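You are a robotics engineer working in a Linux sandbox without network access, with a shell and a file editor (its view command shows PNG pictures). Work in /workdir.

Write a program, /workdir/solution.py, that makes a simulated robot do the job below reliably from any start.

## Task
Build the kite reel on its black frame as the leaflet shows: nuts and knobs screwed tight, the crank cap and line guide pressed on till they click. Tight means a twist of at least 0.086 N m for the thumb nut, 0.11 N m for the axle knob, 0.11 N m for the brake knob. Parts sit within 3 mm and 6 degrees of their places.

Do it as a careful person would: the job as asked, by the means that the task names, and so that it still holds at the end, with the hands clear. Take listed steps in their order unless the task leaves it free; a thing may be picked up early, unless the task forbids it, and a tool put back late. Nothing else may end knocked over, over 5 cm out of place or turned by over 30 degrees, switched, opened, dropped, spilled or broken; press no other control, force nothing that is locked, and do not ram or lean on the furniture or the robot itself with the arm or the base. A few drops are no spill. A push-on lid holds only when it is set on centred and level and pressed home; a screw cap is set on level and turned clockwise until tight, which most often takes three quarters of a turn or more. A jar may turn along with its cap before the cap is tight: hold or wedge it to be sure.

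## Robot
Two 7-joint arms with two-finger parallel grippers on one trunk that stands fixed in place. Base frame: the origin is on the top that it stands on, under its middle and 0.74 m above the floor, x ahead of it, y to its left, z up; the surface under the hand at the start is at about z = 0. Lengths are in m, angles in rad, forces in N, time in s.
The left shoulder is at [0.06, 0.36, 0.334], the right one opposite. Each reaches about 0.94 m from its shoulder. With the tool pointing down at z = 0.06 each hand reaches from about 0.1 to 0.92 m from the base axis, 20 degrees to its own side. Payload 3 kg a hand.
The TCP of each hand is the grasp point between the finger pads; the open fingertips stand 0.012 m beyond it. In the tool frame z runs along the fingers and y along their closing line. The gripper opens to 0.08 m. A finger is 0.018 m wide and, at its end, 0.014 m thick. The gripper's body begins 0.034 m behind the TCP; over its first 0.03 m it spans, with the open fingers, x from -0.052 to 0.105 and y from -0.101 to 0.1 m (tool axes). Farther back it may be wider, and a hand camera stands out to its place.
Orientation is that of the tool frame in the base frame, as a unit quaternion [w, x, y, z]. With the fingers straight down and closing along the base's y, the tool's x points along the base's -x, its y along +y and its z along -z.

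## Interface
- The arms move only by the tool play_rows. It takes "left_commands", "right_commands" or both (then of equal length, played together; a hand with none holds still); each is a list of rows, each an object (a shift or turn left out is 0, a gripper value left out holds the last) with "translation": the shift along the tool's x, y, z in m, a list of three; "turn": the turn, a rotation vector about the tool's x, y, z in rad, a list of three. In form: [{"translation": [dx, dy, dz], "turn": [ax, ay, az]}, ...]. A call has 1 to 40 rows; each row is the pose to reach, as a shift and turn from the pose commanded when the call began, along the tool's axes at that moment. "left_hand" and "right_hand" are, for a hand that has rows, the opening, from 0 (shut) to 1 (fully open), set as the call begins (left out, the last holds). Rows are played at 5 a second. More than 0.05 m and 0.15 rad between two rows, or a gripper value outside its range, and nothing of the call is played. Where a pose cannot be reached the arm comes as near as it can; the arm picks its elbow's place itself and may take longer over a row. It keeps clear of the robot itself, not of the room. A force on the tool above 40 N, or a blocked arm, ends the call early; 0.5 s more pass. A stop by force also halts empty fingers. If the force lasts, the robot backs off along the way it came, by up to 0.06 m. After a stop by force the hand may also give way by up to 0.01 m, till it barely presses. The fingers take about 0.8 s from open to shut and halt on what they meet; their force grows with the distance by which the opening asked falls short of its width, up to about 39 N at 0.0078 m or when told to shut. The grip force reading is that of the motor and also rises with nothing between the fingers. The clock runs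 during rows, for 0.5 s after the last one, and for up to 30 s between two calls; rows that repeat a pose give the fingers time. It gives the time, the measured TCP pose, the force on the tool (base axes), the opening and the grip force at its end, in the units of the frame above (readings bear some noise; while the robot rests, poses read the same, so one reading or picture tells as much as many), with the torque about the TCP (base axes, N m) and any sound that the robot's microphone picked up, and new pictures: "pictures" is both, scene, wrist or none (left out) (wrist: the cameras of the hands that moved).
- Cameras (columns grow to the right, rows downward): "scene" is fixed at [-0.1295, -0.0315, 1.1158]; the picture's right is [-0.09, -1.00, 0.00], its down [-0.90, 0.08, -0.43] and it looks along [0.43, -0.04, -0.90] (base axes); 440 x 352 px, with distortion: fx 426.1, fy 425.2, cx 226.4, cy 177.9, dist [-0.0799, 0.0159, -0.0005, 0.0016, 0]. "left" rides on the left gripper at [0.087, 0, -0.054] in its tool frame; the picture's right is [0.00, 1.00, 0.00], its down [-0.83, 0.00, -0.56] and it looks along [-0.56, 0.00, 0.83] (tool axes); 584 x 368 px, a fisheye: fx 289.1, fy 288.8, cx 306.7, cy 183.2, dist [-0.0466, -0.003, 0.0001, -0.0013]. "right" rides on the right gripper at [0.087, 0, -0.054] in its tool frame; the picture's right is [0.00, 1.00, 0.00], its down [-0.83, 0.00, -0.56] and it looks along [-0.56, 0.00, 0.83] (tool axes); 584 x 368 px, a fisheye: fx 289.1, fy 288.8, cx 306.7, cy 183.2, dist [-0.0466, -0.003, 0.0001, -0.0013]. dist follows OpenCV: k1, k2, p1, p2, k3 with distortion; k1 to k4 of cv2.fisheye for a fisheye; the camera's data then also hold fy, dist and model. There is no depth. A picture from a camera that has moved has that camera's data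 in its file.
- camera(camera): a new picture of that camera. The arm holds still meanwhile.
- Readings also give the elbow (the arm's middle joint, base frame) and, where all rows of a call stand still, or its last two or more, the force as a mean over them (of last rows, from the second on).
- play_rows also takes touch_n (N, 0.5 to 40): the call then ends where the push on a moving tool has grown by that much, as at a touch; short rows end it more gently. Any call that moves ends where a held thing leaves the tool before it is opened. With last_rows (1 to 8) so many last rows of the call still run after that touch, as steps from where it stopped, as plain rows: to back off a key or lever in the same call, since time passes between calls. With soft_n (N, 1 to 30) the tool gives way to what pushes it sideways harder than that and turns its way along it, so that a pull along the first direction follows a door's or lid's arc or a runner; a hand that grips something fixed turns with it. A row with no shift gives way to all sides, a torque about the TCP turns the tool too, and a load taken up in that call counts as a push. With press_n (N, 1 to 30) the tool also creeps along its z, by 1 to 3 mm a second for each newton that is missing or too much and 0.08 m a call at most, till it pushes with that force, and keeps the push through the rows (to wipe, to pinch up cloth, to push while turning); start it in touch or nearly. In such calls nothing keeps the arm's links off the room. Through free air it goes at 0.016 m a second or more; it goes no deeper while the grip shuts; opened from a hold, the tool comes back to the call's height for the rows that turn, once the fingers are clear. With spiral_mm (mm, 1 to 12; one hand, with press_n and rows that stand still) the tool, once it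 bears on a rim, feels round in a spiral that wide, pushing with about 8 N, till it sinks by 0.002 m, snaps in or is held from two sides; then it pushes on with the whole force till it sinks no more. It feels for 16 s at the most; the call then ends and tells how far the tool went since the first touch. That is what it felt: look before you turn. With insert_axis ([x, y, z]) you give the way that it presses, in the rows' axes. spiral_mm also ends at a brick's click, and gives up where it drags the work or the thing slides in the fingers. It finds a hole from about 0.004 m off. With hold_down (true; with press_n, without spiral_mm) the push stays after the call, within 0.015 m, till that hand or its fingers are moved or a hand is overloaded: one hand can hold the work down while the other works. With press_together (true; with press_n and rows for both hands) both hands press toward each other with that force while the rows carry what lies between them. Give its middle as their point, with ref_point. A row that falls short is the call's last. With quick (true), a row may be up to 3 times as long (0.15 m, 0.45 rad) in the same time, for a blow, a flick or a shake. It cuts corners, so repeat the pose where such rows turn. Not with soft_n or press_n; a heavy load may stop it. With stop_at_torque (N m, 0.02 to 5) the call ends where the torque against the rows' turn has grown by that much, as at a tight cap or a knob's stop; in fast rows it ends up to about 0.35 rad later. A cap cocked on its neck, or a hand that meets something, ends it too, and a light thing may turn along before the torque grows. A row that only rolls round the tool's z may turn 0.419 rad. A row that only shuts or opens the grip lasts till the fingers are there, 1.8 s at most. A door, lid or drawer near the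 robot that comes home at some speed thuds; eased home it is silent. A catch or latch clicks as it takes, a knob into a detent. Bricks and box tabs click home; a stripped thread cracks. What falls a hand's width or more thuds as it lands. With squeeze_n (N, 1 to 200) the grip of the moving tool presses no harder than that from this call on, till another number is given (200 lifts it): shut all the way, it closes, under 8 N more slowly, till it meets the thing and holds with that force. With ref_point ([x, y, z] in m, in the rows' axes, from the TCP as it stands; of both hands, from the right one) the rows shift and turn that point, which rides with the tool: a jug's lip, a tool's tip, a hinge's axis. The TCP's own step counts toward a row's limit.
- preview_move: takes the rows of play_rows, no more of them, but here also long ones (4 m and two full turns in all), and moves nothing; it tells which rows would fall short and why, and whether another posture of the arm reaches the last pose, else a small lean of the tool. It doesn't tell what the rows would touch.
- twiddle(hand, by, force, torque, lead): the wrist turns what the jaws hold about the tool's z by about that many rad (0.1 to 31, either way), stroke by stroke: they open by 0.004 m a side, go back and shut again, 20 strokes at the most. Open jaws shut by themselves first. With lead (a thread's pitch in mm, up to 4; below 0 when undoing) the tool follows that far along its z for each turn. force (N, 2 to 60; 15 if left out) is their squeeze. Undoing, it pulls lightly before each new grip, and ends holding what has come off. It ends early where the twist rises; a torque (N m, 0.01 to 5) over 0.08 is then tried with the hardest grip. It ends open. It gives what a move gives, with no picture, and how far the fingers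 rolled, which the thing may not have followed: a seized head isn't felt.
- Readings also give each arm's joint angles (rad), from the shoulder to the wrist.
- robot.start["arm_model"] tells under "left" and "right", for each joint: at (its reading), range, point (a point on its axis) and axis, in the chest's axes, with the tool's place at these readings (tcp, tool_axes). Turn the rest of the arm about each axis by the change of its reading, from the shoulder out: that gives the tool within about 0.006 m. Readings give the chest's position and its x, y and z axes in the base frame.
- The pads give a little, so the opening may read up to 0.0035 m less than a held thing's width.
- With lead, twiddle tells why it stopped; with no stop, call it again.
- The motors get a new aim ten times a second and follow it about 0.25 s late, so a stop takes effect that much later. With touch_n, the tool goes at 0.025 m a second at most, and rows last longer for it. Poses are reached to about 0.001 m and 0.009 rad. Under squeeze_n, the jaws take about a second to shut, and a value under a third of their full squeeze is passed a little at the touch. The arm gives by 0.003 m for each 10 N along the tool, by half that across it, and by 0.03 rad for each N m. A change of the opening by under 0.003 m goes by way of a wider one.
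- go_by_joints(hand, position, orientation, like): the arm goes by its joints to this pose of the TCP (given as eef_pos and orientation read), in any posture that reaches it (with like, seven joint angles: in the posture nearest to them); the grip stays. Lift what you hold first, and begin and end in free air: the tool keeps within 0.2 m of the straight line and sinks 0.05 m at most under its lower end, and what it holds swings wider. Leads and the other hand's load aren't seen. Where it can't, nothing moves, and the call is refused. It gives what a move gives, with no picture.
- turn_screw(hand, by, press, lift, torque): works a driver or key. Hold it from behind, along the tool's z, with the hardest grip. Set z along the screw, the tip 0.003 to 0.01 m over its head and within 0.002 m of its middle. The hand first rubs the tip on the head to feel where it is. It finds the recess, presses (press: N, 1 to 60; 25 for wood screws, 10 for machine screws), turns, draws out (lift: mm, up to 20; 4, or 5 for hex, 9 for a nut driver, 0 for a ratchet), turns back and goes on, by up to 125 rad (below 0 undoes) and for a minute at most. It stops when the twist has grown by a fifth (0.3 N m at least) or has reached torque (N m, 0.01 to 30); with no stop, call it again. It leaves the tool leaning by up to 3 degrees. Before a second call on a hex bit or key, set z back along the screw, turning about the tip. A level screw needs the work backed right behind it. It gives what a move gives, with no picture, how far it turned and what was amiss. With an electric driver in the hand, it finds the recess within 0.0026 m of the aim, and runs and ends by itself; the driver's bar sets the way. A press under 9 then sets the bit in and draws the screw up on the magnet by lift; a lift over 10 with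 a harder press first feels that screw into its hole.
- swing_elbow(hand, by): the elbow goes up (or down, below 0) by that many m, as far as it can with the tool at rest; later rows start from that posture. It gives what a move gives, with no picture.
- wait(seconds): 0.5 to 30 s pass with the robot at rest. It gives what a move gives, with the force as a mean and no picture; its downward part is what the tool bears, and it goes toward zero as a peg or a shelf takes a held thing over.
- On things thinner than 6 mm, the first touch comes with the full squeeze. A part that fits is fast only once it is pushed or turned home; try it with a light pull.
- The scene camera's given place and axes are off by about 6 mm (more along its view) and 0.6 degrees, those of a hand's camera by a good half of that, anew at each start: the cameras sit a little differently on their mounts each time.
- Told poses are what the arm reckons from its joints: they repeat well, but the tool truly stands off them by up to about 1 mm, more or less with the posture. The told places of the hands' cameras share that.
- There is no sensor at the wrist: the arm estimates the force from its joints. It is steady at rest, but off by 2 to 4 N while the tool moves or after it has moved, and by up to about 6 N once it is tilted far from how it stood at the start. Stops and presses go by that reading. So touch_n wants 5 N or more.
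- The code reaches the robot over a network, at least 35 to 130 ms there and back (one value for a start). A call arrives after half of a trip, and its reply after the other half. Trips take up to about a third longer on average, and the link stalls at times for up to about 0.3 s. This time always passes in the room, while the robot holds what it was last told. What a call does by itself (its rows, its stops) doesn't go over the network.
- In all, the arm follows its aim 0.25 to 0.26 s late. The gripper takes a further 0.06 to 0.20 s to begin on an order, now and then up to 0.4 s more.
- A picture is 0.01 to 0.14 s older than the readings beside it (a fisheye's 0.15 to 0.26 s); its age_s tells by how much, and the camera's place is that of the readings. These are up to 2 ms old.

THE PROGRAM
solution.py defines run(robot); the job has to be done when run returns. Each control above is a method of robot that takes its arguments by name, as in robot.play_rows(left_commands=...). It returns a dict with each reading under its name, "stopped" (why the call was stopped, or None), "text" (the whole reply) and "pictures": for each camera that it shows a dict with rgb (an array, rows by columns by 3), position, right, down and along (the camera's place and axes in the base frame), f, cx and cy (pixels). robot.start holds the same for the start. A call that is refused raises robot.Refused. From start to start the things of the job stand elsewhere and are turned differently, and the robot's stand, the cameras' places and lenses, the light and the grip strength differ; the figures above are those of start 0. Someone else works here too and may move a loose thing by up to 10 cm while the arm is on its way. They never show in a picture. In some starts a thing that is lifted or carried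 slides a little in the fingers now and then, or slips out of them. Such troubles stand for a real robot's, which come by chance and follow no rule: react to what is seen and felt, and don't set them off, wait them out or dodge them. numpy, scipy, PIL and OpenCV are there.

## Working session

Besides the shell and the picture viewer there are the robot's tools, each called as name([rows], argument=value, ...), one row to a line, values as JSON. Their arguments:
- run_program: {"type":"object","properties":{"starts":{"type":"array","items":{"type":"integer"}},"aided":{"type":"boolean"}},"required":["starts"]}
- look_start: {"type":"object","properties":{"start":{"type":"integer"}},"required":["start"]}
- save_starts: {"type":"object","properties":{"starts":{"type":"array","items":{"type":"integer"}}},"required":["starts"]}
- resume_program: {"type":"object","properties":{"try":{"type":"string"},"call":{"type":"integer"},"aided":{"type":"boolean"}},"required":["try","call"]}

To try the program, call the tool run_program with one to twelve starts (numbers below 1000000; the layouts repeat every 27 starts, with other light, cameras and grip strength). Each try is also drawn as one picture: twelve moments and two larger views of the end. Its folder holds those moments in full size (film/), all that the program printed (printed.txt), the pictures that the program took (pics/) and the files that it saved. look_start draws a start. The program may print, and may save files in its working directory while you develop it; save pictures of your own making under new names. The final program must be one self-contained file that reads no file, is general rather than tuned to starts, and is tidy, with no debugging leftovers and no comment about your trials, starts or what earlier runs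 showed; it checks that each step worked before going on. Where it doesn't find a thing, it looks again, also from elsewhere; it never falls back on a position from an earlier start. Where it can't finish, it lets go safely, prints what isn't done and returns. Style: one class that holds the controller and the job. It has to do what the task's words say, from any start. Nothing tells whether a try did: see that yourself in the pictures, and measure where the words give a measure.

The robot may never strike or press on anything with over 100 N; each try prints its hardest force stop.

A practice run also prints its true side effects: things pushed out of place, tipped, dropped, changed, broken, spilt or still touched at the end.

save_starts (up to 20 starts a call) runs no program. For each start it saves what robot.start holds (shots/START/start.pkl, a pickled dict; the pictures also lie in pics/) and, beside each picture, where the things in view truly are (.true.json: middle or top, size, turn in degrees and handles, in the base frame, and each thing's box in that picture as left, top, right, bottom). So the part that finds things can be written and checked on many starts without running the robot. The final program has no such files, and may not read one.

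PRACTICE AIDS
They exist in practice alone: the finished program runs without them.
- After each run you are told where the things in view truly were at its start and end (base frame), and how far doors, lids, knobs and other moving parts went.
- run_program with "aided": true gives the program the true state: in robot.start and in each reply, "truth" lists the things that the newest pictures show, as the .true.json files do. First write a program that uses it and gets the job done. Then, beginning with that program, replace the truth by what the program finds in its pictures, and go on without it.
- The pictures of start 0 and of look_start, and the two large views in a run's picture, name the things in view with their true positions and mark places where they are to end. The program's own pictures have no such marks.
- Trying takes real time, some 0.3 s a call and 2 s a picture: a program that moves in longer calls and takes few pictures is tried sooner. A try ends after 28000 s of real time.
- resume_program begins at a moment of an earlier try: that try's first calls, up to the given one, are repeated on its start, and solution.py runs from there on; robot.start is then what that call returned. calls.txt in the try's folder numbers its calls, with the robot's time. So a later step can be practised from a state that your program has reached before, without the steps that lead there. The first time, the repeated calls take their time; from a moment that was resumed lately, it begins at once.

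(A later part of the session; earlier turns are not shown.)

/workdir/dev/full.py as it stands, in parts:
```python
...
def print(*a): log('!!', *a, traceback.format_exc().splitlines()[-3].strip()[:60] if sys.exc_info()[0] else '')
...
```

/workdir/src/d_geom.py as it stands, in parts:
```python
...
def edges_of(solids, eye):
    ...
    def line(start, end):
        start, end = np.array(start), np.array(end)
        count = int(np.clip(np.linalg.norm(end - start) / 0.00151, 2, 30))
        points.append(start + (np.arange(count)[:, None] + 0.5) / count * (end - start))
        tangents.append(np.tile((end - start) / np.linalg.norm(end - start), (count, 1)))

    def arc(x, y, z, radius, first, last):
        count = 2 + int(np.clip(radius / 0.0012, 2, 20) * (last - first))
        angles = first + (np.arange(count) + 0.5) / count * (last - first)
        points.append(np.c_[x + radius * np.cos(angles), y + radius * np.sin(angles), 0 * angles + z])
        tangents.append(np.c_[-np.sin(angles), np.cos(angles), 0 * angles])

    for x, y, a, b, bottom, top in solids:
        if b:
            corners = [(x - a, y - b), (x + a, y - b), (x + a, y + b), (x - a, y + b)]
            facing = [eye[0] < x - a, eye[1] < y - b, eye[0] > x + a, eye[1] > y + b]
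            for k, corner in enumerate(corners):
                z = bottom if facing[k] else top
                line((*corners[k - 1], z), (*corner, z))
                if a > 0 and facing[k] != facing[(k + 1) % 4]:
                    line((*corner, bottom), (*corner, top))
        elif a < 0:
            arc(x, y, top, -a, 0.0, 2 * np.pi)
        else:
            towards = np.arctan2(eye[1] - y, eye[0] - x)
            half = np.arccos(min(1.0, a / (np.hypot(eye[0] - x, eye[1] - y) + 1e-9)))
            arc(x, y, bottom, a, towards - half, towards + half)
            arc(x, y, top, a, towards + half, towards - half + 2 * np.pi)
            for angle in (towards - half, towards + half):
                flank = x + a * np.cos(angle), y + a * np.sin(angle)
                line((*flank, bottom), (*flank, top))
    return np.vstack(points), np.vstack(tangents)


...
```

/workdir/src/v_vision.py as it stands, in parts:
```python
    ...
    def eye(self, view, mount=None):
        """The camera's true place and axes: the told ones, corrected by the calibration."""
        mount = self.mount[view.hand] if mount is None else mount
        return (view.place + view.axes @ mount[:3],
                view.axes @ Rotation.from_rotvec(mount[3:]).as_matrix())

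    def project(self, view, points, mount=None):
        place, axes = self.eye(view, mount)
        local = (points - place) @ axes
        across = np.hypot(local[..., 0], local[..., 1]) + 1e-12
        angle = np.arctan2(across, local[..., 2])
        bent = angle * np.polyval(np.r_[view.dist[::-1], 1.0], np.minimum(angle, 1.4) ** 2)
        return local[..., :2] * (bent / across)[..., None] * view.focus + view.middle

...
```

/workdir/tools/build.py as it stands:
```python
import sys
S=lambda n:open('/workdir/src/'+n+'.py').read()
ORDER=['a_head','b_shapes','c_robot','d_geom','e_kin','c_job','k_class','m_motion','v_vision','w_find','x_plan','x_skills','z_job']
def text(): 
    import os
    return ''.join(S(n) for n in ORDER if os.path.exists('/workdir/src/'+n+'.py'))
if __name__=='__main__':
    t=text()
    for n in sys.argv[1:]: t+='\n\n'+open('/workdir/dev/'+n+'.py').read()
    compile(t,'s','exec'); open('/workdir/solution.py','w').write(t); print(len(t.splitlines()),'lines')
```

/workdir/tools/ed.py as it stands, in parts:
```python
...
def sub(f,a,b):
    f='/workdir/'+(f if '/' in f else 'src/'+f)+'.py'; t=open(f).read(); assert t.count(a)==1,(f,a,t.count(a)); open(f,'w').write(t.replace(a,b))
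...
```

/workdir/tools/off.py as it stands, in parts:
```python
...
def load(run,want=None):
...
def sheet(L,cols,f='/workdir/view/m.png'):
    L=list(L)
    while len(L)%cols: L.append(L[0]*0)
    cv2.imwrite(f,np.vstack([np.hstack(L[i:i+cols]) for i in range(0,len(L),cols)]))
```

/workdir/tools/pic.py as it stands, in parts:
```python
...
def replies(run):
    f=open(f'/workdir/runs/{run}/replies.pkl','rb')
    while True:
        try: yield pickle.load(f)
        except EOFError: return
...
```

```bash
cd /workdir; cat src/z_job.py dev/full.py dev/conf.py dev/exp3.py dev/proxy.py
```

```text
    # ---------------------------------------------------------------- the job

    def survey(self, shift=0.0):
        """Views of the whole table, taken by each hand on its own side."""
        views = []
        for hand, (x, y, yaw) in product(SIDE, SURVEY):
            position = np.array([x - shift, (y + shift) * SIDE[hand], SURVEY_HEIGHT])
            if self.travel(hand, position, tool_axes(yaw + 10 * shift)):
                views.append(self.look(hand))
        return views

    def calibrate(self, hand):
        """Finds how the camera really sits on the hand, from views of the frame from all sides."""
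        solids = np.vstack([SHAPES[kind] for kind in FRAME_KINDS if kind != "bar"])
        cover, matches, side = [SHAPES["bar"]], [], SIDE[hand]
        for x, z, yaw, lean in ((0.0, 0.19, 0.0, 0.0), (0.02, 0.125, 0.0, 0.0), (0.01, 0.14, 0.0, -0.4),
                                (0.0, 0.125, -side, 0.0), (0.0, 0.125, side, 0.0), (0.0, 0.15, 2 * side, 0.0)):
            axes = tool_axes(yaw * np.pi / 2, lean)
            places = [self.frame[:3] + [x + aside, -side * aside, z] for aside in (0.0, 0.025, 0.05)]
            if any(self.travel(hand, place, axes, limit=limit) for limit in (2.0, np.inf) for place in places):
                view = self.look(hand)
                pose = self.best_pose(view, solids, pose_grid(self.frame, 0.014, 0.001), cover)[0]
                pose, worth = self.fit([view], solids, pose, [0.01, 0.01, 0.004, 0.03, 0.01, 0.01], cover, 4.0)
                if worth > 0.35:
                    matches.append(self.match(view, solids, pose, 1.5, cover))
        if len(matches) < 3:
            raise RuntimeError(f"the {hand} camera does not see enough of the frame")
        pose, spread = self.frame, [0.02, 0.02, 0.0005, 0.05, 0.002, 0.002]
        for scale in (8.0, 3.0, 1.0, 0.6, 0.6, 0.6):
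            if scale < 1:
                matches = [self.match(match.view, solids, pose, 1.5, cover) for match in matches]
            pose, self.mount[hand], _ = self.solve(matches, pose, self.frame, spread, scale,
                                                   [0.005] * 3 + [0.01] * 3)
        self.frame[[0, 1, 3]] = pose[[0, 1, 3]]

    def get_ready(self):
        """Finds the frame and the parts, and calibrates both cameras."""
        for hand in SIDE:
            self.rise(hand, SURVEY_HEIGHT)
        for hand in sorted(SIDE, key=lambda hand: -SIDE[hand] * self.tcp(hand)[1]):
            self.park(hand)
        views = self.survey()
        self.map_table(views)
        self.frame = self.fixtures[0].pose
        for hand in reversed(SIDE):
            self.calibrate(hand)
        self.reel_yaw = self.frame[3] + BUILDING_YAW
        for view in views:
            self.update_parts(view)

    def search(self, kind):
        """Looks for a missing part: first closely at those that resemble it, then all over the table."""
        for part in [part for part in self.loose() if COLOURS[part.kind] == COLOURS[kind]
                     and part.kind not in LARGE and part.trust < 2]:
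            for hand, yaw in product(sorted(SIDE, key=lambda hand: -SIDE[hand] * part.pose[1]), YAWS[::3]):
                if self.travel(hand, part.pose[:3] + 0.14 * UP - 0.03 * heading(yaw), tool_axes(yaw)):
                    self.update_parts(self.look(hand))
                    break
            if self.loose(kind):
                return
        for shift in (0.0, 0.06, -0.06):
            for view in self.survey(shift):
                self.update_parts(view)
            if self.loose(kind):
                return
        raise LookupError(f"no {kind} is to be found")

    def move_aside(self, part):
        """Moves a part to a free spot; tells whether any grip on it could be reached."""
        plan = self.plan_grip(part, leans=RIGHTING_LEANS if toppled(part.pose) else LEANS)
        if plan:
            self.tried.append((part.kind, plan.hand, tool_yaw(plan.axes)))
            self.pick(part, plan)
            self.put_aside(plan.hand)
        return bool(plan)

    def choose(self, step):
        """A part for the step and its grip; a part that cannot be gripped where it is gets moved."""
        for _ in range(4):
            if not self.loose(step.kind):
                self.search(step.kind)
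            parts = self.loose(step.kind)
            options = [(plan, part) for part in parts
                       if not toppled(part.pose) and (plan := self.plan_grip(part, step))]
            if options:
                return min(options, key=lambda option: option[0].cost)
            neighbours = [other for other in self.loose() if any(
                0 < distance(other.pose, part.pose) < RADIUS[other.kind] + 0.09 for part in parts)]
            if not any(self.move_aside(part) for part in parts + neighbours):
                break
        raise RuntimeError(f"no hand can grip the {step.kind}")

    def set_on(self, step):
        """Fetches the step's part and sets it on its post; the cap and the guide are pressed home."""
        plan, part = self.choose(step)
        hand, axes = plan.hand, plan.placing
        self.tried.append((step.kind, hand, tool_yaw(plan.axes)))
        post = self.find_post(hand, step, axes, plan.offset)
        self.pick(part, plan)
        held = self.held[hand]
        yaws = self.placing_yaws(step, held.offset, held.axes)
        axes = tool_axes(min(yaws, key=lambda yaw: abs(wrap(yaw - tool_yaw(axes)))))
        self.slide_on(hand, step, post, axes)
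        if step.kind in ("crank cap", "line guide"):
            self.press_home(hand, step, post)
        part, pose = held.part, self.seat(step)
        if step.kind in SCREWS:
            pose[2] = self.foot(hand) - post[2]
        part.step, part.hand, part.tool_yaw, part.turned = step, hand, tool_yaw(axes) - pose[3], 0.0
        self.reach(hand, self.tcp(hand) + 0.0003 * UP, axes)
        self.let_go(hand, pose, "fitted")
        self.shift(hand, 0.02 * UP, step=0.01)
        return part

    def fit_part(self, step):
        """One try at a step of the leaflet; a part that is on its post already is only made fast."""
        if POSTS[step.post][1]:
            self.measure_reel()
        part = next((part for part in self.parts if part.state == "fitted" and part.step is step), None)
        part = part or self.set_on(step)
        pose = self.inspect(part)
        if step.kind == "bearing":
            self.seat_bearing(part.hand, step, pose)
        if step.kind in SCREWS:
            part.pose[2] = (part.pose[2] + step.seat) / 2
            self.screw_tight(part, pose)
            part.pose[2] = step.seat
            pose = self.inspect(part)
        if step.kind != "bearing" and pose[2] > step.seat + 0.003:
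            raise RuntimeError(f"the {step.kind} is not down on its seat")

    def recover(self):
        """After a setback: lifts the hands clear, and sets down what they hold."""
        for hand in SIDE:
            if self.held[hand]:
                self.shift(hand, 0.04 * UP, step=0.005)
                self.check_grip(hand)
                self.put_aside(hand)
            self.rise(hand, TRAVEL_HEIGHT)

    def persist(self, action, *arguments):
        """Tries an action again and again while it meets setbacks."""
        self.tried = []
        for attempt in range(12):
            try:
                if attempt:
                    self.recover()
                return action(*arguments)
            except RuntimeError as setback:
                print(f"Trying again: {setback}.")
        raise LookupError("too many setbacks")

    def make_room(self):
        """Moves the parts away that the growing reel would put out of a hand's reach."""
        for _ in range(6):
            for part in self.loose():
                last = max(k for k, step in enumerate(STEPS) if step.kind == part.kind)
                points = self.obstacles(self.fixtures + self.whole_reel()[:last])
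                if (distance(part.pose, self.frame) < RADIUS[part.kind] + 0.19 and last > 1
                        and not self.plan_grip(part, points=points) and self.move_aside(part)):
                    break
            else:
                return

    def build(self):
        self.get_ready()
        self.persist(self.make_room)
        for step in STEPS:
            self.persist(self.fit_part, step)
            if step.kind in ("crank cap", "line guide"):
                self.persist(self.turn_reel_home)
        for hand in SIDE:
            self.park(hand)
import time, traceback
NAMES = {'reel spacer': 'spacer', 'line spool': 'spool', 'ball bearing': 'bearing'}
exec(open('/workdir/dev/conf.py').read())
class Dev(ReelBuilder):
    def look(self, hand):
        self.call('wait', seconds=0.5)
        r = self.robot.camera(camera=hand); self.truth = r.get('truth', []) or []
        v = self.make_view(hand, r['pictures'][hand]); v.n = self.robot.n
        return v
    def true(self, kind, pose):
        T = [t for t in self.truth if NAMES.get(t['name'], t['name']) == kind]
        return min(T, key=lambda t: np.linalg.norm(np.array(t['centre']) - pose[:3]), default=None)
    def at(self): return f"#{self.robot.n} t{self.reading['time']:.0f} r{time.time() - self.t0:.0f}"
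    def calibrate(self, hand):
        super().calibrate(hand); t = self.true('reel frame', self.frame)
        log('calibrated', hand, self.mount[hand] * 1000, self.frame * 1000, t and (t['centre'], t['yaw']), self.at())
    def get_ready(self):
        super().get_ready()
        log('ready', [f.kind for f in self.fixtures[5:]], [(p.kind, *(p.pose[:2] * 1000).round().astype(int).tolist(), round(p.trust, 1)) for p in self.parts], self.at())
    def pick(self, part, plan):
        log(' pick', part.kind, part.pose[:4] * 1000, plan.hand, 'yaw', round(np.degrees(tool_yaw(plan.axes))), 'lean', plan.lean, 'open', round(plan.opening, 3), self.at())
        super().pick(part, plan); h = self.held[plan.hand]; t = self.true(part.kind, h.part.pose)
        log('  held', h.part.pose[:4] * 1000, t and (t['centre'], t['yaw']), 'offset', h.offset * 1000, 'seen', h.seen * 1000.0, 'w', h.width, self.at())
    def fit(self, views, solids, pose, spread, *a, **k):
        p, w = super().fit(views, solids, pose, spread, *a, **k)
        log('    fit', sys._getframe(1).f_code.co_name, [getattr(v, 'n', 0) for v in views], (p - pose)[:4] * 1000, round(w, 2))
        return p, w
    def seen_in_hand(self, view):
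        o, w = super().seen_in_hand(view); t = self.true(view.held.part.kind, view.tcp)
        log('    in hand', o * 1000, t and ((np.array(t['centre']) - view.tcp) @ view.tool * 1000, t['tilt']))
        return o, w
    def measure_post(self, views, step):
        p = super().measure_post(views, step); log('  post', step.post, (p - self.seat(step) * [1, 1, 0, 1, 0, 0])[:4] * 1000, self.at()); return p
    def measure_reel(self):
        hand = super().measure_reel(); t = self.true('studded flange', self.frame); u = self.true('crank flange', self.frame)
        log('  reel', hand, self.frame[:2] * 1000, round(np.degrees(self.reel_yaw), 1), [(t['centre'], t['yaw'] - 90) for t in (t, u) if t and t['centre'][2] > .04], self.at())

    def lower(self, hand, height, force=6):
        super().lower(hand, height, force); log('  lower to', round(height * 1000, 1), 'foot', round(self.foot(hand) * 1000, 1))
    def put_aside(self, hand):
        log(' put aside', self.at()); super().put_aside(hand)
    def search(self, kind):
        log(' search', kind, self.at()); super().search(kind)
    def set_opening(self, hand, opening):
        before = self.reading[hand + '_ft_torque'][2], self.width(hand)
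        super().set_opening(hand, opening)
        if sys._getframe(1).f_code.co_name == 'screw_tight': self.twists.append(round(before[0] - self.reading[hand + '_ft_torque'][2], 2))
    def screw_tight(self, *a):
        self.twists = []
        try: super().screw_tight(*a)
        finally: log('  twists', self.twists, self.at())
    def inspect(self, part):
        r = super().inspect(part); t = self.true(part.kind, part.pose)
        log('  fitted', part.kind, r[:3] * 1000, t and (t['centre'], t['foot_top_z'], t['yaw'], t['tilt']), self.at())
        return r

    def fit_part(self, step):
        log('== step', STEPS.index(step) if step.kind != 'bearing' else step.seat, step.kind, self.at())
        return super().fit_part(step)
    def recover(self):
        self.setbacks += 1
        if self.setbacks > MAX_SETBACKS: raise LookupError('dev limit')
        super().recover()
    def save(self, i):
        d = {a: v for a, v in self.__dict__.items() if a not in ('robot', 'reading')}
        d['parts'] = [SimpleNamespace(**{**vars(p), 'view': SimpleNamespace(time=p.view.time)}) if hasattr(p, 'view') else p for p in d['parts']]
        pickle.dump((i, self.robot.n, d), open(f'state{i}.pkl', 'wb')); log('saved', i, self.robot.n)
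def print(*a): log('!!', *a, traceback.format_exc().splitlines()[-3].strip()[:60] if sys.exc_info()[0] else '')
def run(robot):
    first = 0
    if RESUME:
        first, n, d = pickle.load(open(RESUME, 'rb'))
        robot.start['arm_model'] = pickle.load(open('/workdir/shots/0/start.pkl', 'rb'))['arm_model']
        b = Dev(Proxy(robot, n)); b.__dict__.update(d)
    else: b = Dev(Proxy(robot))
    b.t0 = time.time(); b.setbacks = 0; b.truth = []; i = -1
    try:
        if not RESUME:
            b.get_ready(); b.save(-1)
        if first <= 0: b.persist(b.make_room)
        for i in range(max(first, 0), STOP):
            b.save(i); b.setbacks = 0
            b.persist(b.fit_part, STEPS[i])
            if i in (11, 13): b.persist(b.turn_reel_home)
        b.save(STOP)
        for h in SIDE: b.park(h)
        sys.stdout.write('done ' + b.at() + '\n')
    except Exception as e:
        log(traceback.format_exc()); sys.stdout.write(f'FAILED step {i} {e!r} {b.at()}\n')
RESUME, STOP, MAX_SETBACKS = None, 14, 4
def which(robot, starts):
    return next(s for s in starts if np.allclose(pickle.load(open(f'/workdir/shots/{s}/start.pkl', 'rb'))['left_eef_pos'], robot.start['left_eef_pos'], atol=1e-3))
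class Drops(Dev):
    def update_parts(self, view):
        super().update_parts(view)
        for p in self.loose():
            t = self.true(p.kind, p.pose)
            if p.view is view and p.kind in self.dropped and t and distance(np.array(t['centre']), middle_of(p)) < 0.02:
                log('    SEEN', getattr(view, 'n', 0), p.kind, middle_of(p) * 1000, np.degrees(p.pose[3:]).round(), round(p.worth, 2), 'true', t['centre'], t['yaw'], t['tilt'])
                if t['tilt'] > 160 and p.kind in TOPPLING and p.kind != 'crank grip': p.pose = resting_pose(p.kind, middle_of(p) * [1, 1, 0], (p.pose[3], np.pi, 0.0))
    def where(self, kind, near, hand):
        self.look(hand); T = list(self.truth)
        T += self.robot.camera(camera='scene').get('truth') or []
        others = [middle_of(p) for p in self.parts if p.kind == kind]
        T = [t for t in T if NAMES.get(t['name'], t['name']) == kind and all(distance(np.array(t['centre']), o) > 0.012 for o in others)]
        return min(T, key=lambda t: distance(np.array(t['centre']), near), default=None)
    def see(self, kind, c):
        for hand, yaw in product(sorted(SIDE, key=lambda hand: -SIDE[hand] * c[1]), sorted(YAWS[::3], key=abs)):
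            if self.travel(hand, c * [1, 1, 0] + 0.14 * UP + 0.03 * heading(yaw), tool_axes(yaw)):
                self.update_parts(self.look(hand)); break
        return next((p for p in self.loose(kind) if distance(middle_of(p), c) < 0.02), None)
    def drop(self, part, k, post=None, lean=0.0):
        plan = self.plan_grip(part)
        if not plan: return None
        self.pick(part, plan); hand = plan.hand; part = self.held[hand].part; kind = part.kind
        spots = [post] if post is not None else self.free_spots(kind, np.array([0.4, 0.25 * SIDE[hand], 0]))
        z = 0.17 if not lean else 0.07
        for spot in spots:
            if any(self.travel(hand, spot * [1, 1, 0] + z * UP, tool_axes(yaw, lean)) for yaw in (0.0, 1.0, -1.0)): break
        else: raise RuntimeError('no travel')
        self.move(hand, self.aim[hand][0] + (0.03 * (k % 2) * (not lean)) * heading(k), step=0.006 + 0.008 * (k % 3), rest=2, **{hand + '_hand': 0.9})
        self.held[hand] = None; self.forget(part); self.dropped.add(kind); self.call('wait', seconds=2)
        self.rise(hand, 0.17); self.park(hand)
        t = self.where(kind, spot, hand)
        log('DROP', kind, 'post' if post is not None else '', lean, t and (round(float(distance(np.array(t['centre']), spot)), 3), t['centre'], t['size'], t['yaw'], t['tilt']), self.at())
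        if not t: return None
        new = self.see(kind, np.array(t['centre']))
        if not new:
            log('  NOT SEEN', self.robot.n)
            if t['centre'][2] < 0.03: self.parts.append(thing(kind, make_pose(np.array(t['centre']) * [1, 1, 0]), 'down'))
            else: self.parts.append(thing(kind, make_pose(np.array(t['centre'])), 'down'))
        return new
    def right(self, kind):
        for _ in range(5):
            part = next((p for p in self.loose(kind) if toppled(p.pose)), None)
            if not part: return
            log('RIGHT', kind, part.pose * 1000)
            try:
                if not self.move_aside(part): log('  no grip'); part.state = 'down'; return
                t = self.true(kind, self.tcp(self.tried and self.last)); log('RIGHTED', t and (t['centre'], t['yaw'], t['tilt']), self.at())
            except RuntimeError as e:
                log('!!', e); self.setbacks = 0; self.recover()
            self.tried = []
    def put_aside(self, hand):
        self.last = hand; log('  lean', self.setting_lean(self.held[hand])); super().put_aside(hand)
def run(robot):
    s = which(robot, (15, 24, 1, 14))
    b = Drops(Proxy(robot)); b.t0 = time.time(); b.setbacks = 0; b.truth = []; k = 0
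    def trial(kind, post=None, lean=0.0):
        nonlocal k
        parts = [p for p in b.loose(kind) if not toppled(p.pose) and b.plan_grip(p)]; k += 1
        if not parts or time.time() - b.t0 > 1700: return
        try:
            new = b.drop(parts[-1], k, post, lean); down = new and toppled(new.pose); b.right(kind); return down
        except RuntimeError as e:
            log('!!', e); b.setbacks = 0; b.recover()
    try:
        b.get_ready()
        if s == 15:
            for i in (0, 1): b.persist(b.fit_part, STEPS[i])
            for _ in range(3): trial('bearing', b.frame[:3] + [0.01, 0.01, 0])
            for i in (3, 4): b.persist(b.fit_part, STEPS[i])
            for _ in range(2):
                for i in (6, 7, 8, 9, 10, 11, 12, 13): trial(STEPS[i].kind, b.seat(STEPS[i])[:3])
        else:
            kinds = ['crank grip', 'line guide', 'thumb nut', 'crank cap', 'axle knob', 'brake knob']
            kinds = {24: kinds, 1: kinds[::-1], 14: kinds[2:] + kinds[:2]}[s]
            for kind in kinds * 2:
                trial(kind) or trial(kind) or trial(kind, lean=-1.1)
    except Exception as e:
        log(traceback.format_exc()); sys.stdout.write(f'FAILED {e!r} {b.at()}\n')
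import pickle, sys, os
np.set_printoptions(precision=2, suppress=True, linewidth=170)
LOG = open('log.txt', 'w')
def log(*a):
    LOG.write(' '.join(map(str, a)) + '\n'); LOG.flush()
class Proxy:
    def __init__(s, robot, first=0):
        s._r = robot; s.start = robot.start; s.Refused = robot.Refused; s.n = first; s.f = open('replies.pkl', 'wb'); s.truth = {}
        pickle.dump((first, 'start', {}, robot.start), s.f)
    def __getattr__(s, name):
        def go(**k):
            try:
                r = getattr(s._r, name)(**k)
            except s.Refused as e:
                log('   REFUSED', name, str(e)[:300]); pickle.dump((s.n, name, k, 'refused'), s.f); raise
            s.n += 1
            pickle.dump((s.n, name, k, r), s.f); s.f.flush()
            h = k.get('hand') or k.get('camera') or ('left' if 'left_commands' in k else 'right')
            extra = [l for l in r['text'].splitlines() if not l.startswith(('left_', 'right_', 'chest', 'time', 'truth', 'Picture', 'picture', 'stops so far', 'head pan')) and 'joints allow' not in l]
            if name != 'wait' and name != 'camera' and (r.get('stopped') or name == 'twiddle' or extra or 'press_n' in k or 'touch_n' in k):
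                log(f'   #{s.n}', name, {a: b for a, b in k.items() if 'commands' not in a and a not in ('position', 'like', 'orientation')}, np.array(r[h + '_eef_pos']) * 1000, 'F', r[h + '_ft_force'], 'T', r[h + '_ft_torque'], 'w', r[h + '_grip_width'], ' | '.join(extra).replace("; the commanded pose now lies on the row's line, as far along as the tool got", '').replace('the force on the tool changed by as much as was asked', 'TOUCH')[:420])
            return r
        return go
```

```bash
cd /workdir/tools; cat off.py pic.py ed.py; grep -n "DROP\|RIGHT\|no grip\|!!" ../runs/030_start14/log.txt | cut -c1-200 | head -70
```

```text
# offline: rebuild views from a run's replies with the current sources
import sys,pickle,cv2,numpy as np
sys.path.insert(0,'/workdir/tools')
import build
from pic import replies
np.set_printoptions(precision=2,suppress=True,linewidth=170)
exec(compile(build.text(),'sol','exec'))
def load(run,want=None):
    b=None; V={}
    for n,name,a,r in replies(run):
        if r=='refused': continue
        if name=='start':
            st=r if 'arm_model' in r else dict(r,arm_model=pickle.load(open('/workdir/shots/0/start.pkl','rb'))['arm_model'])
            b=ReelBuilder(SimpleNamespace(start=st))
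        if 'left_eef_pos' in r: b.reading=r
        if name=='camera' and a['camera']!='scene' and (want is None or want(n)):
            V[n]=b.make_view(a['camera'],r['pictures'][a['camera']]); V[n].truth=r.get('truth'); V[n].n=n
    return b,V
def draw(b,v,solids,pose,cover=(),k=3,size=None,past_load=True,dots=True):
    P,T=b.outline(v,solids,pose,cover,past_load); uv=b.project(v,pose[:3]+P@pose_axes(pose).T)
    im=cv2.resize(np.clip(v.image,0,255).astype(np.uint8)[:,:,::-1],None,fx=k,fy=k,interpolation=cv2.INTER_CUBIC)
    q=((uv+.5)*k-.5).round().astype(int)
    if dots:
        for x,y in q: im[y:y+1+(k>3),x:x+1+(k>3)]=(0,255,0)
    if size:
        c=(q.min(0)+q.max(0))/2 if len(q) else np.array([292,184])*k
        im=cv2.getRectSubPix(im,size,tuple(map(float,np.round(c))))
    return im[::-1,::-1].copy()
def sheet(L,cols,f='/workdir/view/m.png'):
    L=list(L)
    while len(L)%cols: L.append(L[0]*0)
    cv2.imwrite(f,np.vstack([np.hstack(L[i:i+cols]) for i in range(0,len(L),cols)]))
# pic.py run cols scale n1 n2 ... [x0 y0 x1 y1 via CROP env]; pictures turned so that they look upright
import sys,pickle,cv2,os,numpy as np
def replies(run):
    f=open(f'/workdir/runs/{run}/replies.pkl','rb')
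    while True:
        try: yield pickle.load(f)
        except EOFError: return
if __name__=='__main__':
    run=sys.argv[1]; cols=int(sys.argv[2]); k=float(sys.argv[3]); want=[int(a) for a in sys.argv[4:]]; ims={}
    x0,y0,x1,y1=eval(os.environ.get('CROP','0,0,584,368'))
    for n,name,a,r in replies(run):
        if name=='camera' and n in want:
            im=r['pictures'][a['camera']]['rgb'][:,:,::-1]
            if a['camera']!='scene': im=im[::-1,::-1]
            im=cv2.resize(np.ascontiguousarray(im[y0:y1,x0:x1]),None,fx=k,fy=k,interpolation=cv2.INTER_CUBIC)
            cv2.putText(im,str(n),(2,12),0,.45,(0,255,255),1); ims[n]=im
    L=[ims[n] for n in want if n in ims]
    while len(L)%cols: L.append(L[0]*0)
    cv2.imwrite('/workdir/view/m.png',np.vstack([np.hstack(L[i:i+cols]) for i in range(0,len(L),cols)]))
import re
def sub(f,a,b):
    f='/workdir/'+(f if '/' in f else 'src/'+f)+'.py'; t=open(f).read(); assert t.count(a)==1,(f,a,t.count(a)); open(f,'w').write(t.replace(a,b))
def rdef(f,name,new):
    f='/workdir/'+(f if '/' in f else 'src/'+f)+'.py'; t=open(f).read()
    m=re.search(r'    (@staticmethod\n    )?def '+name+r'\(.*?(?=\n    def |\n    @static|\n    # ---|\Z)',t,re.S); assert m,name
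    open(f,'w').write(t[:m.start()]+new.strip('\n')+'\n'+t[m.end():] if new.strip() else t[:m.start()]+t[m.end()+1:])
23:DROP thumb nut  0.0 (0.009, [0.372, -0.165, 0.009], [0.019, 0.019, 0.017], -172.0, 0) #149 t234 r222
32:!! the thumb nut is no longer where it was
36:!! the thumb nut is no longer where it was
44:DROP crank cap  0.0 (0.001, [0.421, -0.239, 0.006], [0.016, 0.016, 0.012], 76.0, 0) #221 t338 r321
52:!! the crank cap is no longer where it was
62:DROP axle knob  0.0 (0.051, [0.413, 0.359, 0.01], [0.03, 0.03, 0.02], -28.0, 180) #274 t413 r387
64:RIGHT axle knob [ 414.62  358.54   19.2     0.   3141.59    0.  ]
69:!! the fingers did not get down round the axle knob
70:RIGHT axle knob [ 413.47  359.13   19.2     0.   3141.59    0.  ]
75:!! the fingers did not get down round the axle knob
76:RIGHT axle knob [ 413.74  359.08   19.2     0.   3141.59    0.  ]
81:!! the fingers did not get down round the axle knob
82:RIGHT axle knob [ 413.49  359.16   19.2     0.   3141.59    0.  ]
87:!! the fingers did not get down round the axle knob
88:RIGHT axle knob [ 413.51  359.21   19.2     0.   3141.59    0.  ]
93:!! the fingers did not get down round the axle knob
103:DROP brake knob  0.0 (0.001, [0.18, 0.021, 0.011], [0.04, 0.04, 0.022], 19.0, 0) #398 t573 r538
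114:DROP brake knob  0.0 (0.003, [0.278, -0.138, 0.011], [0.04, 0.04, 0.022], -15.0, 0) #443 t641 r605
121:!! the brake knob is no longer where it was
129:DROP crank grip  0.0 (0.015, [0.462, -0.155, 0.017], [0.02, 0.02, 0.034], -151.0, 0) #501 t727 r687
144:DROP crank grip  0.0 (0.001, [0.379, 0.28, 0.017], [0.02, 0.02, 0.034], -162.0, 0) #540 t786 r740
155:DROP crank grip  -1.1 (0.065, [0.497, -0.194, 0.009], [0.02, 0.02, 0.034], -146.0, 90) #583 t850 r796
157:RIGHT crank grip [ 487.12 -179.33    9.9   523.6  1570.8     0.  ]
203:RIGHTED ([0.521, -0.26, 0.017], 8.0, 180) #651 t961 r933
238:DROP line guide  0.0 (0.047, [0.338, 0.442, 0.011], [0.012, 0.022, 0.04], 20.0, 90) #688 t1020 r981
243:RIGHT line guide [ 344.81  424.18   10.5  1832.6     0.   1570.8 ]
244:  no grip
279:DROP crank cap  0.0 (0.001, [0.359, 0.301, 0.006], [0.016, 0.016, 0.012], 63.0, 0) #728 t1077 r1024
301:!! the crank cap is no longer where it was
331:DROP brake knob  0.0 (0.0, [0.18, 0.02, 0.011], [0.04, 0.04, 0.022], 22.0, 0) #783 t1166 r1082
365:DROP brake knob  0.0 (0.009, [0.409, -0.26, 0.011], [0.04, 0.04, 0.022], -44.0, 0) #819 t1222 r1117
410:DROP brake knob  -1.1 (0.05, [0.273, 0.338, 0.011], [0.04, 0.04, 0.022], 15.0, 0) #863 t1290 r1159
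449:DROP crank grip  0.0 (0.001, [0.401, -0.259, 0.017], [0.02, 0.02, 0.034], -14.0, 180) #904 t1350 r1193
478:!! the crank grip slipped out of the fingers
```

```bash
cd /workdir/tools; cat > _a.py <<'E'
import sys,pickle
from pic import replies
import numpy as np
for run in ('030_start14','030_start1','030_start24','030_start15'):
    out=[]
    for n,name,a,r in replies(run):
        if name=='camera' and r!='refused' and a['camera']!='scene':
            p=r['pictures'][a['camera']]
            for t in r.get('truth') or []:
                d=np.linalg.norm(np.array(t['centre'])-p['position'])
                if t.get('tilt',0)>30 and d<0.25: out.append((n,t['name'][:10],t['tilt'],int(d*1000),int(t['centre'][2]*1000)))
    print(run,len(out)); print(' '.join(f'{n}:{k.split()[-1] if k[:4]!="line" else "guide"}/{k[0]}{ti}@{d}' for n,k,ti,d,z in out)[:1800])
E
python3 _a.py
```

```text
030_start14 43
278:knob/a180@193 288:knob/a180@167 292:knob/a180@124 308:knob/a180@168 312:knob/a180@125 323:knob/a180@168 327:knob/a180@125 337:knob/a180@168 341:knob/a180@125 351:knob/a180@169 355:knob/a180@125 545:knob/a180@219 557:knob/a180@170 561:knob/a180@180 570:knob/a180@164 588:grip/c90@193 596:grip/c90@118 600:grip/c90@132 645:grip/c178@110 651:grip/c180@162 693:knob/a180@240 693:guide/l90@191 702:grip/c180@172 706:grip/c180@201 718:grip/c180@191 733:knob/a180@222 733:guide/l90@233 745:knob/a180@153 745:guide/l90@179 749:knob/a180@174 749:guide/l90@176 824:grip/c180@244 836:grip/c180@188 840:grip/c180@218 849:grip/c180@206 871:guide/l90@244 880:grip/c180@131 884:grip/c180@134 894:grip/c180@112 909:grip/c180@186 921:grip/c180@132 925:grip/c180@134 930:grip/c180@110
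030_start1 31
295:guide/l90@191 303:guide/l90@201 307:guide/l90@170 414:grip/c90@193 422:grip/c90@247 426:grip/c90@240 438:grip/c90@229 454:knob/b115@188 489:nut/t90@193 489:knob/b115@188 501:grip/c90@210 501:nut/t90@214 501:knob/b115@224 505:grip/c90@219 505:nut/t90@199 505:knob/b115@185 516:grip/c90@194 516:nut/t90@186 516:knob/b115@170 567:nut/t90@243 567:knob/b115@244 578:grip/c90@211 578:nut/t90@213 578:knob/b115@224 582:grip/c90@221 582:nut/t90@197 582:knob/b115@183 587:grip/c90@195 587:nut/t90@184 587:knob/b115@169 604:guide/l90@196
030_start24 64
204:grip/c90@140 288:grip/c90@197 288:guide/l90@196 351:grip/c90@225 351:guide/l90@204 355:grip/c90@242 355:guide/l90@220 393:grip/c90@222 393:guide/l90@211 401:grip/c90@206 401:guide/l90@195 405:grip/c90@162 405:guide/l90@144 417:grip/c90@151 417:guide/l90@130 432:grip/c90@217 432:guide/l90@207 445:grip/c90@194 445:guide/l90@184 449:grip/c90@135 449:guide/l90@119 457:grip/c90@168 457:guide/l90@161 461:grip/c90@186 461:guide/l90@180 468:grip/c90@175 468:guide/l90@167 524:grip/c90@232 524:guide/l90@221 536:grip/c90@163 536:guide/l90@150 540:grip/c90@154 540:guide/l90@142 615:grip/c90@198 615:guide/l90@198 623:grip/c90@152 623:guide/l90@149 627:grip/c90@123 627:guide/l90@113 639:grip/c90@99 639:guide/l90@86 691:grip/c90@181 691:guide/l90@174 695:grip/c90@104 695:guide/l90@95 700:grip/c90@84 700:guide/l90@71 730:grip/c90@237 730:guide/l90@215 742:grip/c90@230 742:guide/l90@207 801:grip/c90@224 801:cap/c88@194 801:guide/l90@224 882:grip/c90@232 882:guide/l90@222 891:grip/c90@196 891:cap/c88@236 891:guide/l90@203 895:grip/c90@129 895:cap/c88@184 895:guide/l90@137 904:grip/c90@108 904:guide/l90@116
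030_start15 35
272:beari/b180@167 309:beari/b90@191 314:beari/b180@193 326:beari/b180@179 330:beari/b180@178 355:beari/b180@177 372:beari/b180@186 376:beari/b180@184 381:beari/b180@194 392:beari/b180@176 396:beari/b180@181 422:beari/b180@182 433:beari/b180@189 437:beari/b180@192 449:beari/b90@216 453:beari/b90@247 474:nut/t90@134 482:nut/t90@228 519:nut/t90@121 527:nut/t90@239 542:nut/t90@191 542:nut/t79@108 548:nut/t90@179 548:nut/t90@158 560:nut/t90@205 560:nut/t90@101 564:nut/t90@121 630:nut/t90@123 630:knob/a156@118 663:grip/c90@194 663:nut/t90@173 663:knob/a157@170 735:nut/t90@138 735:knob/a157@126 735:knob/b180@131
```

```bash
cd /workdir/tools; cat > crops.py <<'E'
# crops round true things: crops.py size scale cols run:n:name ...
import sys
from off import *
def crop(b,v,t,size,k):
    uv=b.project(v,np.array(t['centre']))
    im=cv2.getRectSubPix(np.clip(v.image,0,255).astype(np.uint8)[:,:,::-1],(size,size),tuple(map(float,uv)))[::-1,::-1]
    im=cv2.resize(np.ascontiguousarray(im),None,fx=k,fy=k,interpolation=cv2.INTER_CUBIC)
    cv2.putText(im,f"{v.n} t{t['tilt']} d{np.linalg.norm(np.array(t['centre'])-v.place)*1000:.0f}",(2,12),0,.4,(0,255,255),1)
    return im
if __name__=='__main__':
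    size,k,cols=int(sys.argv[1]),float(sys.argv[2]),int(sys.argv[3]); items=[a.split(':') for a in sys.argv[4:]]; L=[]; C={}
    for run in {i[0] for i in items}:
        ns={int(i[1]) for i in items if i[0]==run}; C[run]=load('030_start'+run if len(run)<3 else run,lambda n:n in ns)
    for run,n,name in items:
        b,V=C[run]; v=V[int(n)]; up=name.endswith('^'); name=name.rstrip('^')
        T=[t for t in v.truth if name in t['name'] and (t['tilt']<30)==up]
        if T: L.append(crop(b,v,min(T,key=lambda t:np.linalg.norm(np.array(t['centre'])-v.place)),size,k))
    sheet(L,cols)
E
python3 crops.py 110 2.2 6 14:288:axle 14:292:axle 14:745:axle 14:596:grip 14:600:grip 14:645:grip 14:894:grip 14:930:grip 24:700:grip 24:700:guide 24:639:guide 1:307:guide 1:516:brake 1:516:nut 24:895:cap 15:309:bearing 15:272:bearing 15:474:nut 15:560:nut 15:564:nut 15:630:axle 15:735:brake 15:663:grip 15:542:nut
```

```text
(no output)
```

View /workdir/view/m.png

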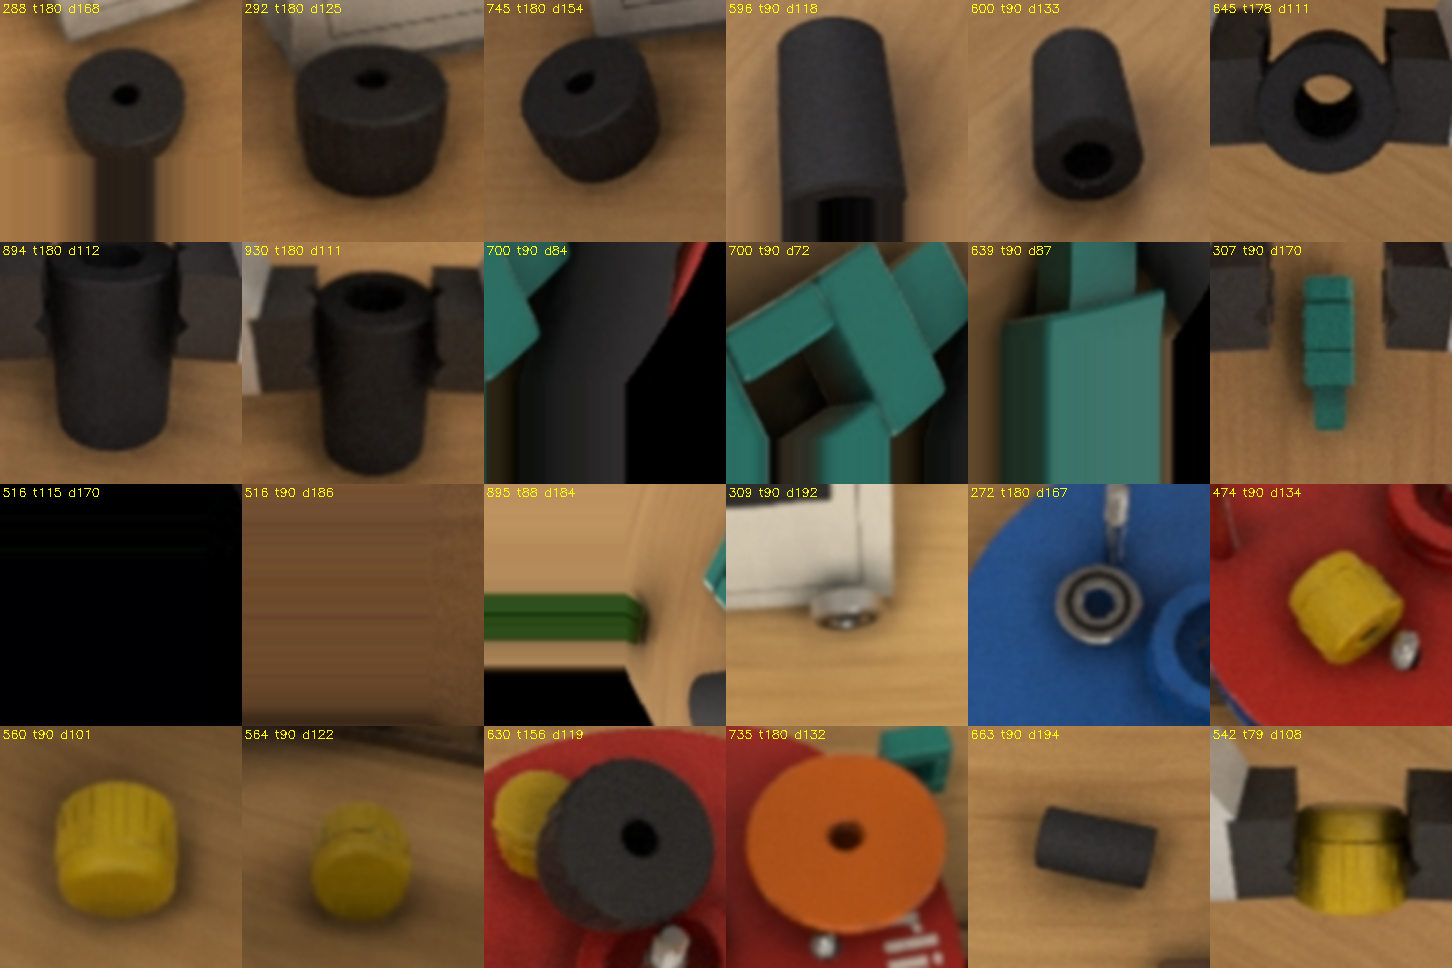

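```bash
cd /workdir/tools; cat > _a.py <<'E'
from ed import *
sub('d_geom','''        if b:
            corners = [(x - a, y - b), (x + a, y - b), (x + a, y + b), (x - a, y + b)]
            facing = [eye[0] < x - a, eye[1] < y - b, eye[0] > x + a, eye[1] > y + b]
            for k, corner in enumerate(corners):
                z = bottom if facing[k] else top
                line((*corners[k - 1], z), (*corner, z))
''','''        ends = (bottom, eye[2] < bottom), (top, eye[2] > top)
        if b:
            corners = [(x - a, y - b), (x + a, y - b), (x + a, y + b), (x - a, y + b)]
            facing = [eye[0] < x - a, eye[1] < y - b, eye[0] > x + a, eye[1] > y + b]
            for k, corner in enumerate(corners):
                for z in (z for z, in_view in ends if in_view != facing[k]):
                    line((*corners[k - 1], z), (*corner, z))
''')
sub('d_geom','''            arc(x, y, bottom, a, towards - half, towards + half)
            arc(x, y, top, a, towards + half, towards - half + 2 * np.pi)
''','''            near, far = (towards - half, towards + half), (towards + half, towards - half + 2 * np.pi)
            for z, in_view in ends:
                arc(x, y, z, a, *(far if in_view else near))
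''')
E
python3 _a.py; python3 crops.py 70 3 7 14:288:nut^ 24:700:nut^ 1:489:nut 1:454:brake 1:414:grip 1:604:guide 24:891:cap 15:548:nut 15:519:nut 15:482:nut 14:278:axle 14:588:grip 24:288:guide 24:801:cap; cat > _a.py <<'E'
from off import *
from crops import crop
L=[]
for run in ('030_start14','030_start24'):
    b,V=load(run); best={}
    for v in V.values():
        for t in v.truth or []:
            d=np.linalg.norm(np.array(t['centre'])-v.place); uv=b.project(v,np.array(t['centre']))
            if t.get('tilt',99)<5 and .11<d<.14 and t['centre'][2]<.025 and 40<uv[1]<328 and 40<uv[0]<544 and v.opening>t['size'][0]+.004: best.setdefault(t['name'],crop(b,v,t,70,3))
    L+=[best[k] for k in best if any(s in k for s in ('nut','knob','cap','grip'))]
old=cv2.imread('/workdir/view/m.png'); sheet(L,7); cv2.imwrite('/workdir/view/m.png',np.vstack([old,cv2.imread('/workdir/view/m.png')]))
E
python3 _a.py
```

```text
(no output)
```

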